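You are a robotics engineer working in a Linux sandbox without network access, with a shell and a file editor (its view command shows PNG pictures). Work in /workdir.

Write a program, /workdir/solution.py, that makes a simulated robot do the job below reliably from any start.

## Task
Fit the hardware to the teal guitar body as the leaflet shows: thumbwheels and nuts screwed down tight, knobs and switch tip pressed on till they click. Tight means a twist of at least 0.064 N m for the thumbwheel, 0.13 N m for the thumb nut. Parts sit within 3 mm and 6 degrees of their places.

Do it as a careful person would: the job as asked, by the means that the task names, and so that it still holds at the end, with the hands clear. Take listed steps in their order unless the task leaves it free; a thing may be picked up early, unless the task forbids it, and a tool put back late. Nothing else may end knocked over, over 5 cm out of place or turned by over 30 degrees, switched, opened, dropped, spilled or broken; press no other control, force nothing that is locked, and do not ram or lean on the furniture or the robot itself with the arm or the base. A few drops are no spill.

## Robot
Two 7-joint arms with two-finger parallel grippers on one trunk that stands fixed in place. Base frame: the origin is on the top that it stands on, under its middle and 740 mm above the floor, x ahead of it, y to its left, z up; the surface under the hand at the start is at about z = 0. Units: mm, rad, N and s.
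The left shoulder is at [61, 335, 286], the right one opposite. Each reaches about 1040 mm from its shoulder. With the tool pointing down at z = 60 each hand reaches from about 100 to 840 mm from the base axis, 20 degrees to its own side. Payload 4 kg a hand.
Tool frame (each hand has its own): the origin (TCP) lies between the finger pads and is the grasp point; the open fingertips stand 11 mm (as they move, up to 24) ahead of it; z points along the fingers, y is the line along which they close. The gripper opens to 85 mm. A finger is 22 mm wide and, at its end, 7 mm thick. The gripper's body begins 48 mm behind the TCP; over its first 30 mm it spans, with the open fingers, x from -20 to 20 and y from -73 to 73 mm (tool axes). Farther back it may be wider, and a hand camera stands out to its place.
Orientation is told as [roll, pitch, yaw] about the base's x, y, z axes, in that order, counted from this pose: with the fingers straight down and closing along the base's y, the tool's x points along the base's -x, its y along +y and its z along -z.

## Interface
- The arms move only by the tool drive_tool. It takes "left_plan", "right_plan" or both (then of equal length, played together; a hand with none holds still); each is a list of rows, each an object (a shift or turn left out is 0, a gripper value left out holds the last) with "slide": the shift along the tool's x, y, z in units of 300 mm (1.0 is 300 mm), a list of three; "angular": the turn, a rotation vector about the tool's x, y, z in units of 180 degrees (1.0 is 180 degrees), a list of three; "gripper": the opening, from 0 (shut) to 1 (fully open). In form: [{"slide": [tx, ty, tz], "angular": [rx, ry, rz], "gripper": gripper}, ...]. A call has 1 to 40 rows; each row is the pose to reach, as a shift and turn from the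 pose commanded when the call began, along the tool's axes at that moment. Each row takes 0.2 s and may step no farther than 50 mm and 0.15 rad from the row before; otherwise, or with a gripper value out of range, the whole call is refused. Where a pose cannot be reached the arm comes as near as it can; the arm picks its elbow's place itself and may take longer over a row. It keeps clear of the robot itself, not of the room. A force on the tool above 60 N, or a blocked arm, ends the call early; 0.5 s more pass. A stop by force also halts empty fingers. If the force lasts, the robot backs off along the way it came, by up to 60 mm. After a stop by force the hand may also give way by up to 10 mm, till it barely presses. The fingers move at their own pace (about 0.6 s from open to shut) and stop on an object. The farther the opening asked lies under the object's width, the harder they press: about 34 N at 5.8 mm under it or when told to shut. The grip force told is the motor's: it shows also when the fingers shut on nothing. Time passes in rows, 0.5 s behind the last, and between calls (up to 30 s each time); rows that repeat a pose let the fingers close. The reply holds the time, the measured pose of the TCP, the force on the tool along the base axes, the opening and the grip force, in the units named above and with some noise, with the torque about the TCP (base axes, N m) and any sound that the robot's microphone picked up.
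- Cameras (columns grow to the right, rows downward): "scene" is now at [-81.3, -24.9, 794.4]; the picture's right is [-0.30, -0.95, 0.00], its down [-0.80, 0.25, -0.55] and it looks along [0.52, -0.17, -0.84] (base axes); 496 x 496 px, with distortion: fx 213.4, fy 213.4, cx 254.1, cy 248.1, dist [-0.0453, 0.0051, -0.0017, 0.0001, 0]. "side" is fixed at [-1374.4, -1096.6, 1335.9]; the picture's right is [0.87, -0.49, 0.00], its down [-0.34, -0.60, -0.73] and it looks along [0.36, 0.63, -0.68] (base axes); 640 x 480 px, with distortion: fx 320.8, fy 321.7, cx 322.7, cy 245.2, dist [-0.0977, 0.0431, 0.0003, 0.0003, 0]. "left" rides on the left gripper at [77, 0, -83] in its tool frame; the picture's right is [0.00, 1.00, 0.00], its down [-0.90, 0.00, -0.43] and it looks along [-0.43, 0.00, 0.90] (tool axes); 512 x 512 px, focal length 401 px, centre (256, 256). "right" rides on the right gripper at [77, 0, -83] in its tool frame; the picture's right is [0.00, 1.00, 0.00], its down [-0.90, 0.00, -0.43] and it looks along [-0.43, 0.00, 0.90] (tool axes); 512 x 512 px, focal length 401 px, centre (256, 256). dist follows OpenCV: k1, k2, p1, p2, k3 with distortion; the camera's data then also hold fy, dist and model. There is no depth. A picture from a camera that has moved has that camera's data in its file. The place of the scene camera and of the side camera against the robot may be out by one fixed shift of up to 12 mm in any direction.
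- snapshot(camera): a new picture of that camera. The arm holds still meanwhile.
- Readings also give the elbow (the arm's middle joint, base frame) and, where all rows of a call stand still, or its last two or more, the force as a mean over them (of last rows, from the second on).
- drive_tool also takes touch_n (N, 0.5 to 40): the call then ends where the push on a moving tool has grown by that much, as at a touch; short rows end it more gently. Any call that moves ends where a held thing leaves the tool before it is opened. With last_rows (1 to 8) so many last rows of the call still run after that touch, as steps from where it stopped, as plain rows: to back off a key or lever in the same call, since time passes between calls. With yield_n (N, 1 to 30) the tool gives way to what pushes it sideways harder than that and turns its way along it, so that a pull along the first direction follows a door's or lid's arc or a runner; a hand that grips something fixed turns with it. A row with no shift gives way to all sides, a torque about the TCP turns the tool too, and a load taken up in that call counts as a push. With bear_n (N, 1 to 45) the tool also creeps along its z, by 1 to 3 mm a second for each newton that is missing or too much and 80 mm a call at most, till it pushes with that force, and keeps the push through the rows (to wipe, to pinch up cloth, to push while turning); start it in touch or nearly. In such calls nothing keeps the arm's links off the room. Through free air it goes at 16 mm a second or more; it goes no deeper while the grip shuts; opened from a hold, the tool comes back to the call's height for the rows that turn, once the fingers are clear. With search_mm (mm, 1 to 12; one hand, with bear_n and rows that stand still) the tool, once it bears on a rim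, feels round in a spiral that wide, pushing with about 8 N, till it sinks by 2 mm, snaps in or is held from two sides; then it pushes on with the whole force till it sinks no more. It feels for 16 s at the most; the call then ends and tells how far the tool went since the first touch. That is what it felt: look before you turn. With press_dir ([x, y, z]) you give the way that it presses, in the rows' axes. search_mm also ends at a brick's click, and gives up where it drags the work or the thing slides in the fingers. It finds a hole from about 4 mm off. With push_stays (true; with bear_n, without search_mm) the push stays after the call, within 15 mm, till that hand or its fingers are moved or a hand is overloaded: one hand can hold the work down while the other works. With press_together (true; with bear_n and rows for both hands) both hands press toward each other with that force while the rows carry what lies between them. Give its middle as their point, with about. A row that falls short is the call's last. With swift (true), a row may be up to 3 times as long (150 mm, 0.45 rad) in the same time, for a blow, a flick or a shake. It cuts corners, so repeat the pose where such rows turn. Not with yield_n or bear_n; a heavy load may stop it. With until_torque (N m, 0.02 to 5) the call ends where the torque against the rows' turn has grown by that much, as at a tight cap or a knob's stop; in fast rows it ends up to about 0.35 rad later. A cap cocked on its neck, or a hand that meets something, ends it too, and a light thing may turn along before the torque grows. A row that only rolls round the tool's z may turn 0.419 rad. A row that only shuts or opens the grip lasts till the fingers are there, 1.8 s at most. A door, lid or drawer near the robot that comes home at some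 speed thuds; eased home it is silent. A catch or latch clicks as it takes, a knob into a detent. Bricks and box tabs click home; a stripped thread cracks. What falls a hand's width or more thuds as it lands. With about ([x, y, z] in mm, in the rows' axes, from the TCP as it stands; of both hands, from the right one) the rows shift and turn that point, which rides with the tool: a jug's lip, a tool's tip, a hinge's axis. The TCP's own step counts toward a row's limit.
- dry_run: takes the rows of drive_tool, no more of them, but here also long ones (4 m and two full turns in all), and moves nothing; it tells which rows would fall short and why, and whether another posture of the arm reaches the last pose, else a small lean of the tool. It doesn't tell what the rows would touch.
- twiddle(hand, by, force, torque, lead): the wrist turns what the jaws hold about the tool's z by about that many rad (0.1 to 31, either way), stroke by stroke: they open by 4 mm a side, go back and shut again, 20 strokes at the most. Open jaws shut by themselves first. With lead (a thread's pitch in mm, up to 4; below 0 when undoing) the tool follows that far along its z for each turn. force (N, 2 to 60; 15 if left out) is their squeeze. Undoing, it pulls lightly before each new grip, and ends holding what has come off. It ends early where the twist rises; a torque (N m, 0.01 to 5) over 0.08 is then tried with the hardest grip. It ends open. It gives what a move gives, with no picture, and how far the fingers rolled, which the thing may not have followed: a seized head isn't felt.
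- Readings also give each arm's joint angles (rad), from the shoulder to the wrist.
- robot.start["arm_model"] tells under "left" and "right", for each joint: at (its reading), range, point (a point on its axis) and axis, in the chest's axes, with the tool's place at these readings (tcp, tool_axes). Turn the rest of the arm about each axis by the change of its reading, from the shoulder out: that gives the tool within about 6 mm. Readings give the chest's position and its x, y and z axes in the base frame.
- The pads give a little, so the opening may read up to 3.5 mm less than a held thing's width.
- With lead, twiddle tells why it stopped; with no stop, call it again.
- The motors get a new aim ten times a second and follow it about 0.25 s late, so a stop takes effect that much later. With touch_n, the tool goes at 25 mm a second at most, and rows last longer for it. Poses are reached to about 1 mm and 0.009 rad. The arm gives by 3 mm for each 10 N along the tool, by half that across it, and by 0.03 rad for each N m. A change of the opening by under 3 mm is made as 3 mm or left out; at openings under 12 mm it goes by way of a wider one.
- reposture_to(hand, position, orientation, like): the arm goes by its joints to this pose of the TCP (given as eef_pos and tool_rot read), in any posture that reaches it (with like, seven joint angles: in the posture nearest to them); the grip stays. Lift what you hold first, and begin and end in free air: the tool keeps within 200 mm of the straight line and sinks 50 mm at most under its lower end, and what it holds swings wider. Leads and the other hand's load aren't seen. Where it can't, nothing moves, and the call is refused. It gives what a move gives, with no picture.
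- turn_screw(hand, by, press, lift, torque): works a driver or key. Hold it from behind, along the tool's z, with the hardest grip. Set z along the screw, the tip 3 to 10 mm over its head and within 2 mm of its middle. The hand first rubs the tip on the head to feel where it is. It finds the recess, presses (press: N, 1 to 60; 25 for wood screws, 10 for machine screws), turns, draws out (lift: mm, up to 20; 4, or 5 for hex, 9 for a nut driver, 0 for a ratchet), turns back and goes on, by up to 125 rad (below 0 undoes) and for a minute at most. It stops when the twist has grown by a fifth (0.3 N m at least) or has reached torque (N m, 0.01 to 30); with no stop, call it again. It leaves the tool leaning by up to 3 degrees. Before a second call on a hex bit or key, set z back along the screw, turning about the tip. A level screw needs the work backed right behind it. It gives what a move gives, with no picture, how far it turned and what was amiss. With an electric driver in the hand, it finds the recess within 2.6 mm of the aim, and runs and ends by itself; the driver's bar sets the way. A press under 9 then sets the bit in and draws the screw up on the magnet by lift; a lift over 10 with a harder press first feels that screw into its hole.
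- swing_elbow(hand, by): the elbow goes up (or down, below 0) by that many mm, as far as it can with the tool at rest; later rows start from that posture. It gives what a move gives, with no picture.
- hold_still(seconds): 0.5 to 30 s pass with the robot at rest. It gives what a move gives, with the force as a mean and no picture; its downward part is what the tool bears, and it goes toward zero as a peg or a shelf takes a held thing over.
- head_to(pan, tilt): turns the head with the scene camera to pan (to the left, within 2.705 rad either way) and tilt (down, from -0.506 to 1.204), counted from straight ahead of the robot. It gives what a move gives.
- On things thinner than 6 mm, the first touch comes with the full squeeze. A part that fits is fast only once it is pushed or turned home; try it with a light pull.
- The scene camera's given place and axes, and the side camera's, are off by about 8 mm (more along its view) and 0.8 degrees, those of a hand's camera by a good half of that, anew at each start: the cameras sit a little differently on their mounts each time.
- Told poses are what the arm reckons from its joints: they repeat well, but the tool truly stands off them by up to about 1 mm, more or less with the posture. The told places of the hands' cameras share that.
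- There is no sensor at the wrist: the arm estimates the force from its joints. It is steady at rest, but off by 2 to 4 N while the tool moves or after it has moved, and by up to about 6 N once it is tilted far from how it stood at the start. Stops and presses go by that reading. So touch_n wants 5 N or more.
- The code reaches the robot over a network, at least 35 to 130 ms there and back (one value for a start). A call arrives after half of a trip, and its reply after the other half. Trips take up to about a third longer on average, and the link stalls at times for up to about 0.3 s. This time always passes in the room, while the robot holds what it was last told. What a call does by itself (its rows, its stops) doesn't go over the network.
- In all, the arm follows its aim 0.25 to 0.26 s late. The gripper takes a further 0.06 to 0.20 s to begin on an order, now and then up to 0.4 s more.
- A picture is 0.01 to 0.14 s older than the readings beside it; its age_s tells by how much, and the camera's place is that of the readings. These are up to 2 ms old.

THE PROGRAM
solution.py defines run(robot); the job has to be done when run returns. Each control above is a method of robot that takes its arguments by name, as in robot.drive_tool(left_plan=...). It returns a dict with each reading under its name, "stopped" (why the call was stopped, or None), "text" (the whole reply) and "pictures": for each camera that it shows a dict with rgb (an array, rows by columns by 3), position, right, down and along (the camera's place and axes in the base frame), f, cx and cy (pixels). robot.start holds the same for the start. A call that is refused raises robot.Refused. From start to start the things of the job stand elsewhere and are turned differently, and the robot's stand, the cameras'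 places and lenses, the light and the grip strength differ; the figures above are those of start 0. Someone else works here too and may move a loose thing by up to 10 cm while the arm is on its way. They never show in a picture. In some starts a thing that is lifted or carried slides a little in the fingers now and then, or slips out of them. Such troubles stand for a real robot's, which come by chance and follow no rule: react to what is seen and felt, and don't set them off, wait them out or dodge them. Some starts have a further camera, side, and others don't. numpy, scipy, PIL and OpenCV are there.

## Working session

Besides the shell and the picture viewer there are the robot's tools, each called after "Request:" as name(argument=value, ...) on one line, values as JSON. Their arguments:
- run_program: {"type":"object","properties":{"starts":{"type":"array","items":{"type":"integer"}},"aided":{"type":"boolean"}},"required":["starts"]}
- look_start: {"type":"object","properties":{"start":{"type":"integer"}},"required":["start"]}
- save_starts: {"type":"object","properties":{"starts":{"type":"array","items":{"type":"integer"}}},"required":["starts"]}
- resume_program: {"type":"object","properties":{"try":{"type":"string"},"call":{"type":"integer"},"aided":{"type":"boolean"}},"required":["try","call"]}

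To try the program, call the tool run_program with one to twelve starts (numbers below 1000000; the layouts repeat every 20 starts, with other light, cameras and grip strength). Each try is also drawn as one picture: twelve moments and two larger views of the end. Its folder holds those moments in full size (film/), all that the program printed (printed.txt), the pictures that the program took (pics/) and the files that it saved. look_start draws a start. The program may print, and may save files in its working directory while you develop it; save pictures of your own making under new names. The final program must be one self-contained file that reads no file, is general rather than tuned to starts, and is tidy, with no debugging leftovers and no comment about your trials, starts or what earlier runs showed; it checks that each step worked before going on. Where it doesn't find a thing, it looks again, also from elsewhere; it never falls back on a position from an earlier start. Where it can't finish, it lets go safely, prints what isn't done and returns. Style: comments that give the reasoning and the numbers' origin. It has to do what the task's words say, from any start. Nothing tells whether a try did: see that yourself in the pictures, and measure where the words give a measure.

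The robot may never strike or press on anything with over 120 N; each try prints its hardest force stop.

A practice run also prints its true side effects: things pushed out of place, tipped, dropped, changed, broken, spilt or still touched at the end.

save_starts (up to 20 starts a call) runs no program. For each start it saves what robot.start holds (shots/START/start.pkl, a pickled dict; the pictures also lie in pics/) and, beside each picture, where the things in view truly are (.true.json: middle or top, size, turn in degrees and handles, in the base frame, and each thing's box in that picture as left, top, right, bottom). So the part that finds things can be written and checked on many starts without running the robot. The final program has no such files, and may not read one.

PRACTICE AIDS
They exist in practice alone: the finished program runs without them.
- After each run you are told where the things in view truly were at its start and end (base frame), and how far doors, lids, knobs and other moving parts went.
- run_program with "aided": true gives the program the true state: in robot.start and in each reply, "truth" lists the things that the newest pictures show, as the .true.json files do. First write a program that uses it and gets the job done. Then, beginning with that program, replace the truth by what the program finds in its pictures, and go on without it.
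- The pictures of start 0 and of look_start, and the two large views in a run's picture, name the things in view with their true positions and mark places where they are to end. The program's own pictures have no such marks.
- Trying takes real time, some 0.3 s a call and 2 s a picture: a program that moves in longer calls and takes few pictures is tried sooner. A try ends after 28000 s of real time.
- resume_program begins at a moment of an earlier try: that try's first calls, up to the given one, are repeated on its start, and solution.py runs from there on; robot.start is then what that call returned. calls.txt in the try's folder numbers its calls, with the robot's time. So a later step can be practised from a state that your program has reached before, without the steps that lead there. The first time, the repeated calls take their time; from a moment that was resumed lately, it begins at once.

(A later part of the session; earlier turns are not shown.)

```bash
cd /workdir; wc -c -l src/*; cat src/a_head.py src/b_view.py src/c_arm.py | head -c 29000
```

```text
   105   2867 src/a_head.py
   113   5230 src/b_view.py
   356  18210 src/c_arm.py
    64   3149 src/d_room.py
   162   8099 src/e_edges.py
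    78   4478 src/f_body.py
   191  11128 src/g_parts.py
   187  11501 src/h_find.py
    88   4902 src/i_grips.py
   490  27336 src/j_bench.py
   574  31052 src/k_work.py
  2408 127952 total
"""Fit the hardware to the teal guitar body in the leaflet's order.

Units are mm, rad and N; places are in the base frame unless a name says otherwise.
"""
import collections
import contextlib
import copy
import functools
import itertools
import math
import operator
import re

import cv2
import numpy as np
from scipy import ndimage
from scipy.spatial.transform import Rotation

UP = np.array([0.0, 0.0, 1.0])


class Trouble(Exception):
    """A step did not work; the text says what was seen or felt."""


class OutOfReach(Trouble):
    """An arm cannot get to a pose; nothing has moved."""


# ---------------------------------------------------------------- geometry

def wrap(angle, period=2 * math.pi):
    return (angle + period / 2) % period - period / 2


def arccos(cosine):
    return math.acos(min(1.0, max(-1.0, cosine)))


def first(candidates):
    """The first that is not None or empty."""
    return next(filter(None, candidates), None)


def unit(vector):
    return vector / np.maximum(np.linalg.norm(vector, axis=-1, keepdims=True), 1e-9)


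def turn(rotation_vector):
    return cv2.Rodrigues(np.array(rotation_vector, float))[0]


def turn_z(angle):
    c, s = math.cos(angle), math.sin(angle)
    return np.array([[c, -s, 0.0], [s, c, 0.0], [0.0, 0.0, 1.0]])


def turn_y(angle):
    c, s = math.cos(angle), math.sin(angle)
    return np.array([[c, 0.0, s], [0.0, 1.0, 0.0], [-s, 0.0, c]])


class Pose:
    """A place p and three axes, the columns of R. a @ b is b seen from the frame that holds a."""

    def __init__(self, p=(0.0, 0.0, 0.0), R=np.eye(3)):
        self.p = np.array(p, float)
        self.R = R

    def __matmul__(self, other):
        return Pose(self.apply(other.p), self.R @ other.R)

    def apply(self, points):
        return np.asarray(points, float) @ self.R.T + self.p

    def local(self, points):
        return (np.asarray(points, float) - self.p) @ self.R

    def inverse(self):
        return Pose(-self.p @ self.R, self.R.T)

    def shifted(self, by):
        return Pose(self.p + by, self.R)

    def towards(self, other, shares):
        """The poses at these shares of the straight way to another."""
        swing = Rotation.from_matrix(self.R.T @ other.R).as_rotvec()
        return [Pose(self.p + share * (other.p - self.p), self.R @ turn(share * swing)) for share in shares]

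    def gap(self, other):
        """Distance and angle to another pose."""
        return np.linalg.norm(other.p - self.p), arccos((np.trace(self.R.T @ other.R) - 1) / 2)

    @property
    def yaw(self):
        return math.atan2(self.R[1, 0], self.R[0, 0])


def upright(p, yaw=0.0):
    return Pose(p, turn_z(yaw))


def tool_axes(heading, lean=0.0):
    """Fingers down and the camera towards heading; a lean above 0 lifts the camera's side."""
    return turn_z(heading) @ np.diag([1.0, -1.0, -1.0]) @ turn_y(lean)


# ---------------------------------------------------------------- pictures

CAMERA_TILT = math.atan2(0.43, 0.90)    # with this lean a hand camera looks straight down
HAND_CAMERA = Pose((77, 0, -83), turn_y(-CAMERA_TILT) @ turn_z(math.pi / 2))    # from the data sheet


class View:
    """One picture with its camera."""

    def __init__(self, picture):
        self.picture = np.array(picture['rgb'], np.uint8)
        u, _, vt = np.linalg.svd(np.array([picture['right'], picture['down'], picture['along']]).T)
        self.camera = self.told = Pose(picture['position'], u @ vt)
        self.focal = np.array([picture['f'], picture.get('fy', picture['f'])])
        self.centre = np.array([picture['cx'], picture['cy']])
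        self.dist = picture.get('dist')
        self.usable = np.pad(np.ones(np.subtract(self.picture.shape[:2], 6), np.uint8), 3)
        self.grey = None        # the colour that the mat has in this camera's pictures
        self.tool = None        # the pose of the tool that carried the camera

    @property
    def rgb(self):
        return self.picture.astype(np.float32)

    def remount(self, mount):
        """mount is the shift and the turn by which the camera stands off its told place."""
        self.camera = self.told @ Pose(mount[:3], turn(mount[3:]))
        return self

    def hide(self, corners, margin=0):
        """Leave out what a convex thing with these corners covers, and a margin of so many pixels."""
        silhouette = cv2.convexHull(self.project(corners).astype(np.int32))
        cv2.fillConvexPoly(self.usable, silhouette, 0)
        cv2.polylines(self.usable, [silhouette], True, 0, 1 + 2 * margin)

    def project(self, points):
        c = self.camera.local(points)
        xy = c[..., :2] / np.maximum(c[..., 2:], 1e-3)
        if self.dist is not None:
            k1, k2, p1, p2, k3 = self.dist
            x, y = np.moveaxis(np.clip(xy, -2, 2), -1, 0)
            r = x * x + y * y
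            s = 1 + r * (k1 + r * (k2 + r * k3))
            xy = np.stack([x * s + 2 * p1 * x * y + p2 * (r + 2 * x * x),
                           y * s + 2 * p2 * x * y + p1 * (r + 2 * y * y)], -1)
        return np.clip(self.centre + self.focal * xy, -1e4, 1e4)

    def colours(self, pixels):
        return sample(self.rgb, pixels)

    def shows(self, pixels):
        return sample(self.usable, pixels, cv2.INTER_NEAREST, cv2.BORDER_CONSTANT) > 0

    def tones(self, rgb):
        """Colours against the mat's, as logarithms: how light, how warm (red over blue), how lime."""
        red, green, blue = np.moveaxis(np.log(rgb / self.grey + 0.03), -1, 0)
        return np.stack([green, red - blue, green - (red + blue) / 2], -1)

    def footprint(self):
        """The piece of the table that it shows, up to 520 mm from the camera."""
        rays = np.array([(x, y, 1) for x in (-0.64, 0.64) for y in (-0.64, 0.6)]) @ self.camera.R.T
        corners = self.camera.p + rays * np.minimum(self.camera.p[2] / np.maximum(-rays[:, 2:], 1e-3), 520)
        return Grid(corners.min(0)[:2], corners.max(0)[:2], 1)

    @functools.lru_cache(maxsize=8)
    def directions(self):
        return directions(self.rgb, 1.3, 1.2)


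def directions(picture, blur, grain):
    """The direction of the edge at each pixel, as cosine and sine of its doubled angle.

    Doubling makes dark-to-light and light-to-dark alike. The length is about 1 for any slope steeper
    than grain (levels a pixel), so that black on grey counts like white on grey."""
    picture = cv2.GaussianBlur(picture, (0, 0), blur)
    dx, dy = cv2.Sobel(picture, -1, 1, 0, scale=1 / 8), cv2.Sobel(picture, -1, 0, 1, scale=1 / 8)
    xx, yy, xy = (cv2.transform(a * b, np.ones((1, 3))) for a, b in ((dx, dx), (dy, dy), (dx, dy)))
    return np.dstack([yy - xx, -2 * xy]) / (xx + yy + grain ** 2)[..., None]


def sample(image, pixels, how=cv2.INTER_LINEAR, border=cv2.BORDER_REPLICATE):
    """The image's values at pixels (..., 2). remap takes only 32767 a side, hence the folding."""
    flat = np.asarray(pixels, np.float32).reshape(-1, 2)
    folded = np.resize(flat, (len(flat) // 256 + 1, 256, 2))
    values = cv2.remap(image, folded, None, how, borderMode=border)
    return values.reshape((-1,) + image.shape[2:])[:len(flat)].reshape(pixels.shape[:-1] + image.shape[2:])


class Grid:
    """Square cells on a level plane; the first index runs along x."""

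    def __init__(self, low, high, cell):
        self.low, self.cell = np.array(low, float), cell
        self.xy = np.stack(np.meshgrid(np.arange(low[0], high[0], cell),
                                       np.arange(low[1], high[1], cell), indexing='ij'), -1)
        self.shape = self.xy.shape[:2]

    def at(self, z):
        return np.dstack([self.xy, np.full(self.shape, float(z))])

    def pixels(self, points):
        return ((np.asarray(points)[..., :2] - self.low) / self.cell)[..., ::-1]

    def lookup(self, values, points):
        return sample(values, self.pixels(points), cv2.INTER_NEAREST)

    def fill(self, *polygons):
        mask = np.zeros(self.shape, np.uint8)
        for polygon in polygons:
            cv2.fillPoly(mask, [np.round(self.pixels(polygon) * 16).astype(np.int32)], 1, shift=4)
        return mask


# ---------------------------------------------------------------- arms

UPPER_ARM, FOREARM, WRIST_TO_TCP = 421.0, 314.0, 309.0    # from robot.start["arm_model"]
SHOULDERS = {'left': np.array([60.0, 330.0, 286.0]), 'right': np.array([60.0, -330.0, 286.0])}
ROW_MM, ROW_RAD = 45.0, 0.135   # a tenth under the limits of one row
FULL_OPEN = 85.0
PAD_HALF = 11.0                 # half a finger's width


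def tip_reach(opening):
    """How far the fingertips stand ahead of the TCP: 11 mm when open, on 57 mm parallel links."""
    return math.sqrt(57.0 ** 2 - (opening / 2 - 5.9) ** 2) - 32.8


def hand_balls(width, spare=0.0):
    """The hand as balls (x, y, z, radius) in the tool frame, for all openings from width to width + spare.

    The fingers' balls are points on their edges."""
    tip, opening = tip_reach(width), min(width + spare, FULL_OPEN)
    inner, balls = opening / 2, []
    for side in (-1, 1):
        # A pad is 7 to 8 mm thick; 6.5 mm up its backing makes that 13 mm.
        balls += [(x, side * y, z, 1.0) for x in (-PAD_HALF, 0, PAD_HALF)
                  for y, z in ((width / 2, tip), (inner + 8, tip), (inner + 13, tip - 6.5), (inner + 14, tip - 22))]
        balls += [(0, side * (inner + 10), tip - 42, 18.0), (0, side * (38 + opening / 6), -52, 23.0)]
    balls += [(0, 0, -70, 30.0), (-34, 0, -103, 30.0), (60, 0, -105, 26.0), (85, 0, -97, 24.0), (52, 0, -160, 34.0)]
    balls += [(0, 0, -z, 47.0) for z in (112, 150, 190, 230, 270, 309)]
    return np.array(balls)


def hand_corners(opening):
    """Convex pieces, in the tool frame, that cover what the hand's camera sees of the hand."""
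    tip, inner = tip_reach(opening), opening / 2
    section = ((inner - 1, tip + 2), (inner + 11, tip + 2), (inner + 17, tip - 6), (inner - 1, tip - 60),
               (inner + 45, tip - 38), (inner + 70, tip - 60))
    fingers = [[(x, side * y, z) for x in (-14, 14) for y, z in section] for side in (-1, 1)]
    return fingers + [[(x, y, -46) for x in (0, 22) for y in (-50, 50)]]


def radius_for(shoulder_angle, rise):
    """How far out the wrist is, at this rise over the shoulder, when the upper arm leans out by that angle."""
    drop = UPPER_ARM * math.cos(shoulder_angle) - rise
    return UPPER_ARM * math.sin(shoulder_angle) + math.sqrt(max(FOREARM ** 2 - drop ** 2, 0.0))


def straight(start, goal, step=10.0):
    """Poses along the straight way, both ends included."""
    distance, angle = start.gap(goal)
    return start.towards(goal, np.linspace(0, 1, 2 + int(max(distance / step, angle / 0.06))))


def paced(path):
    """Cut a finely sampled path into rows that keep within a row's limits and start and end gently."""
    gaps = [a.gap(b) for a, b in zip(path, path[1:])]
    run = np.cumsum([0.0] + [max(d / ROW_MM, a / ROW_RAD) + 1e-9 for d, a in gaps])
    if run[-1] < 0.1:
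        return path[-1:]
    middles = np.arange(math.ceil(run[-1]) + 2) + 0.5
    steps = np.minimum(2, np.minimum(middles, middles[::-1]))
    places = np.interp(np.cumsum(steps) * run[-1] / steps.sum(), run, np.arange(len(path)))
    index = np.minimum(places.astype(int), len(path) - 2)
    return [path[i].towards(path[i + 1], [place - i])[0] for i, place in zip(index, places)]


class Arm:
    """One arm with its gripper and camera. aim is the pose from which the next rows count."""

    def __init__(self, robot, name):
        self.robot, self.name = robot, name
        self.side = 1 if name == 'left' else -1
        self.shoulder = SHOULDERS[name]
        self.reply = robot.start
        self.aim = self.pose
        self.mount = np.zeros(6)    # see View.remount
        self.grey = None            # see View.tones
        self.heard_click = False
        self.parked = False
        self.load = None            # the part in the fingers
        self.held = None            # its pose in the tool's frame
        self.across = 0.0           # its width between the pads
        self.holding = 0.0          # the opening read when it was gripped

    # ---- readings

    def read(self, key):
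        return np.array(self.reply[f'{self.name}_{key}'], float)

    @property
    def pose(self):
        axes = Rotation.from_euler('xyz', self.read('tool_rot')).as_matrix() @ np.diag([-1.0, 1.0, -1.0])
        return Pose(self.read('eef_pos'), axes)

    @property
    def width(self):
        return min(float(self.read('gripper_width')), FULL_OPEN)

    @property
    def lift(self):
        """The upward force on the tool. It has an offset, so only its changes count."""
        return self.read('contact_force')[2]

    @property
    def lost_load(self):
        """The fingers are told to shut for as long as they hold, so they close on when a part slips out."""
        return self.load is not None and self.width < self.holding - 3

    def check_load(self):
        if self.lost_load:
            raise Trouble(f'the {self.load.kind.name} has left the fingers')

    def call(self, control, **arguments):
        """Use one of the robot's controls. Returns why it ended early, or None."""
        try:
            self.reply = getattr(self.robot, control)(**arguments)
        except self.robot.Refused as refusal:
            raise Trouble(f'{control} was refused: {refusal}') from None
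        text = self.reply['text']
        self.heard_click |= bool(re.search(r'heard:.*(snap|click)', text))
        log_call(self, control, arguments)  # DEV
        return self.reply['stopped'] or ('a row was out of reach' if 'out of reach' in text else None)

    def look(self):
        self.settle()
        self.check_load()
        view = View(self.robot.snapshot(camera=self.name)['pictures'][self.name]).remount(self.mount)
        view.tool, view.grey = self.pose, self.grey
        for corners in hand_corners(self.width):
            view.hide(view.tool.apply(corners))
        log_view(self, view)  # DEV
        return view

    def would_show(self, poses, points):
        """For each pose of the tool, the share of the points that its camera has in view past the fingers."""
        view = View(self.robot.start['pictures'][self.name])
        view.camera = HAND_CAMERA
        for corners in hand_corners(self.width):
            view.hide(corners)
        return [view.shows(view.project(pose.local(points))).mean() for pose in poses]

    # ---- moving

    def plan(self, rows, opening=None):
        plan, before = [], np.zeros(3)
        for pose in rows:
            step = self.aim.inverse() @ pose
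            angular = Rotation.from_matrix(step.R).as_rotvec()
            # Past half a turn the vector has to grow on instead of flipping over.
            before = min(angular, angular - 2 * math.pi * unit(angular), key=lambda v: np.linalg.norm(v - before))
            row = {'slide': (step.p / 300).tolist(), 'angular': (before / math.pi).tolist()}
            if opening is not None:
                row['gripper'] = min(opening / FULL_OPEN, 1.0)
            plan.append(row)
        return {f'{self.name}_plan': plan}

    def drive(self, rows, opening=None, **options):
        """Play the rows. Returns why they ended early, or None."""
        while rows:
            # Rows are given as turns from the call's first pose; beyond 2.8 rad a new call is begun.
            count = next((k for k, row in enumerate(rows[:40]) if k and self.aim.gap(row)[1] > 2.8), 40)
            batch, rows = rows[:count], rows[count:]
            stopped = self.call('drive_tool', **self.plan(batch, opening), **options)
            self.aim = batch[-1]
            if stopped or 'bear_n' in options:
                self.settle()
                return stopped
        return None

    def settle(self):
        """Wait till the arm has stopped swaying, and count on from where it stands.

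        The arm stays up to 1 mm off what is commanded; counting from the reading takes that out."""
        for _ in range(6):
            before = self.pose
            self.call('hold_still', seconds=0.5)
            if before.gap(self.pose)[0] < 0.12:
                break
        self.aim = self.pose

    def grip(self, opening):
        self.drive([self.aim], opening)

    def slide(self, goal):
        """A short, straight move through free air."""
        stopped = self.drive(paced(straight(self.aim, goal)))
        if stopped:
            raise Trouble(f'the {self.name} arm was stopped: {stopped}')

    def approach(self, goal, rises):
        """Come down over goal in stages, ending at the last of the rises.

        Each stop is off to the side by a steady part and by about 0.3 mm of chance. Going by the
        mean of all stops takes out the one without chasing the other."""
        for count, rise in enumerate(rises, 2):
            self.slide(goal.shifted(rise * UP))
            self.aim = self.aim.shifted((self.pose.p - self.aim.p) / count)

    def feel(self, *poses, step=1.5):
        """Go slowly through these poses or to the first touch. Returns how far above the last the tool ends."""
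        rows = [row for start, goal in zip((self.aim, *poses), poses) for row in straight(start, goal, step)[1:]]
        # The force reading is off by up to 4 N on the move, so 7 N is the lightest sure touch.
        self.drive(rows, touch_n=7)
        return self.pose.p[2] - poses[-1].p[2]

    def push(self, force, **options):
        """Bear straight down."""
        return self.drive([self.aim] * 5, bear_n=force, press_dir=(-self.aim.R[2]).tolist(), **options)

    def ease(self, unloaded):
        """Take the push off, or the hand would jump down on opening. The arm gives 0.3 mm a newton."""
        for _ in range(3):
            if self.lift - unloaded > 3:
                self.drive(straight(self.aim, self.aim.shifted(UP * 0.3 * (self.lift - unloaded - 1)), 3)[1:])
                self.settle()

    def can_follow(self, rows):
        """Ask the robot. dry_run takes only 40 rows, but long ones, so the rows are thinned out."""
        rows = rows[::-math.ceil(len(rows) / 40)][::-1]
        try:
            text = self.robot.dry_run(**self.plan(rows))['text']
        except self.robot.Refused:
            return False
        if 'every row is in reach' not in text: log('   dry run:', len(rows), re.sub(r'(, \d+)+(, \d+)', r' ..\2', text)[:170].replace('\n', ' / '))  # DEV
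        if f' {len(rows)} (row' in text and 'no clear posture' in text:
            raise OutOfReach(f'the {self.name} arm does not reach {rows[-1].p.round()}')
        return 'every row is in reach' in text

    def raise_elbow(self):
        """The arm picks its elbow's place itself. All planning here assumes that it stands up."""
        if abs(self.read('joint angles')[2]) > 0.9 and self.read('joint angles')[1] > 0:
            self.call('swing_elbow', hand=self.name, by=300)
            self.settle()
        _, shoulder, twist, *_ = self.read('joint angles')
        if (abs(twist) > 1.3 or shoulder < -0.1) and self.aim.p[2] > 250:
            # The shoulder has flipped over; the way back leads through the upright upper arm.
            _, azimuth, _, _, _, roll = self.polar(self.aim)
            goal = self.from_polar([radius_for(0, 330), azimuth, 307, 0, 0, np.clip(roll, -2, 2)])
            angles = Rotation.from_matrix(goal.R @ np.diag([-1.0, 1.0, -1.0])).as_euler('xyz')
            with contextlib.suppress(Trouble):
                self.call('reposture_to', hand=self.name, position=goal.p.tolist(), orientation=angles.tolist(),
                          like=self.joints_for(goal))
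                self.settle()

    # ---- a rough model of the arm, for choosing poses and ways

    def elbow_for(self, pose):
        """The wrist's middle, and the elbow's place when it stands straight above the line to it."""
        wrist = pose.p - WRIST_TO_TCP * pose.R[:, 2]
        offset = wrist - self.shoulder
        distance, radius = math.hypot(*offset), max(math.hypot(*offset[:2]), 1e-6)
        cosine = (UPPER_ARM ** 2 + distance ** 2 - FOREARM ** 2) / (2 * UPPER_ARM * distance)
        rise = math.atan2(offset[2], radius) + arccos(cosine)
        return wrist, self.shoulder + UPPER_ARM * np.append(offset[:2] / radius * math.cos(rise), math.sin(rise))

    def joints_for(self, pose):
        """The joint angles for a pose with the elbow up."""
        wrist, elbow = self.elbow_for(pose)
        azimuth = math.atan2(wrist[1] - self.shoulder[1], wrist[0] - self.shoulder[0])
        out, across, _ = turn_z(azimuth).T
        upper, fore, (x, y, z) = (elbow - self.shoulder) / UPPER_ARM, unit(wrist - elbow), pose.R.T
        twist = math.atan2(z @ across, z @ (fore[2] * out - (fore @ out) * UP))
        return [-self.side * azimuth, math.atan2(upper @ out, upper[2]), 0.0, arccos(upper @ fore),
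                self.side * twist, arccos(fore @ z), -self.side * math.atan2(fore @ y, fore @ x)]

    def strain(self, pose):
        """0 for a comfortable pose, more near joint limits and singular postures, infinite beyond."""
        distance = math.hypot(*(pose.p - WRIST_TO_TCP * pose.R[:, 2] - self.shoulder))
        # The elbow's range allows 244 to 735 mm from shoulder to wrist.
        if not 252 < distance < 724:
            return math.inf
        swing, shoulder, _, _, twist, bend, roll = self.joints_for(pose)
        if abs(swing) > 2.4 or shoulder < 0.05 or abs(twist) > 2 or bend > 1.92 or abs(roll) > 2.65:
            return math.inf
        return (max(0.0, 290 - distance) / 60 + max(0.0, distance - 680) / 60 + 8 * max(0.0, 0.22 - shoulder)
                + 3 * max(0.0, 0.45 - bend) + 0.1 * abs(roll) + 1.5 * max(0.0, abs(roll) - 1.9))

    def polar(self, pose):
        """A pose as the arm sees it: the wrist's radius and azimuth about the shoulder, the TCP's
        height, and the tool's tilt (two values) and roll against the arm's upright plane."""
        offset = pose.p - WRIST_TO_TCP * pose.R[:, 2] - self.shoulder
        azimuth = math.atan2(offset[1], offset[0])
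        axes = turn_z(-azimuth) @ pose.R
        across = math.hypot(axes[0, 2], axes[1, 2])
        tilt = np.array([axes[1, 2], -axes[0, 2], 0.0]) * math.atan2(across, -axes[2, 2]) / max(across, 1e-9)
        level = turn(-tilt) @ axes
        roll = math.atan2(level[1, 0], level[0, 0])
        # Of roll's values a turn apart, the one that the last joint has.
        last_joint = -self.side * self.joints_for(pose)[6]
        return np.array([math.hypot(*offset[:2]), azimuth, pose.p[2], *tilt[:2], last_joint + wrap(roll - last_joint)])

    def from_polar(self, polar):
        radius, azimuth, z, tilt_x, tilt_y, roll = polar
        axes = turn_z(azimuth) @ turn([tilt_x, tilt_y, 0.0]) @ tool_axes(roll)
        p = self.shoulder + turn_z(azimuth)[:, 0] * radius + WRIST_TO_TCP * axes[:, 2]
        return Pose([p[0], p[1], z], axes)

    def raised(self, pose, height):
        """The pose lifted straight up towards this height, as far as the arm goes with ease."""
        while pose.p[2] < height - 0.1:
            higher = pose.shifted(UP * min(20, height - pose.p[2]))
            if self.strain(higher) > max(self.strain(pose) + 0.5, 1.5):
                break
            pose = higher
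        return pose

    def crossings(self, leave, arrive, height):
        """Paths at this height from one pose to another: the straight one, and swings round the shoulder.

        A swing rolls the way that the last joint allows, not the shortest way, and keeps the upper arm
        leaning out, since upright it is singular and may flip over. Its different radii give a choice
        of ways past the mast."""
        def aloft(polar, radius):
            rise = height + WRIST_TO_TCP * math.cos(math.hypot(*polar[3:5])) - self.shoulder[2]
            least = max(radius_for(0.22, rise), math.sqrt(max(265 ** 2 - rise ** 2, 0.0)))
            most = math.sqrt(max(722 ** 2 - rise ** 2, 0.0))
            return np.r_[min(max(radius, least), most), polar[1], height, polar[3:]]

        start, end = self.polar(leave), self.polar(arrive)
        if np.allclose(leave.p[:2], self.aim.p[:2]):
            last_joint = -self.side * self.read('joint angles')[6]
            start[5] = last_joint + wrap(start[5] - last_joint)
        across = straight(leave, arrive)
        worst = max(self.strain(leave), self.strain(arrive)) + 0.5
        if abs(end[5] - start[5]) + abs(end[1] - start[1]) < 3 and max(map(self.strain, across)) < worst:
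            yield across
        fine = [15, 0.03, 15, 0.08, 0.08, 0.1]      # steps of about 15 mm in each of the polar values
        for radii in [(start[0], end[0])] + [(radius, radius) for radius in (end[0], start[0], 450, 350, 550)]:
            corners = [aloft(start, start[0]), aloft(start, radii[0]), aloft(end, radii[1]), aloft(end, end[0])]
            swing = [self.from_polar(polar) for a, b in zip(corners, corners[1:])
                     for polar in np.linspace(a, b, 2 + int(np.abs((b - a) / fine).max()))]
            yield straight(leave, swing[0]) + swing + straight(swing[-1], arrive)

    def balls(self, poses, hand):
        """Hand, forearm and upper arm as balls in the base frame: their centres for each pose, and their radii."""
        wrists, elbows = np.moveaxis([self.elbow_for(pose) for pose in poses], 1, 0)
        links = [wrists + (elbows - wrists) * k / 4 for k in (1, 2, 3, 4)]
        links += [elbows + (self.shoulder - elbows) * k / 5 for k in (1, 2)]
        hands = np.array([pose.apply(hand[:, :3]) for pose in poses])
        return np.hstack([hands, np.stack(links, 1)]), np.r_[hand[:, 3], np.full(6, 60.0)]

    def hand(self):
        """The hand as it is now, with what it holds, as balls in the tool frame."""
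        balls = hand_balls(self.width)
        if self.load is None:
            return balls
        points = self.held.apply(self.load.kind.corners)
        return np.vstack([balls, np.column_stack([points, np.ones(len(points))])])

    def rods(self, pose, elbow):
        wrist = pose.p - WRIST_TO_TCP * pose.R[:, 2]
        return [Rod(self.shoulder, elbow, 60), Rod(elbow, wrist, 60), Rod(wrist, pose.p, 100)]

    def parking(self, azimuth=1.2):
        """A pose out to its own side and above everything."""
        return self.from_polar([470, self.side * azimuth, 330, 0, 0, 0])
```

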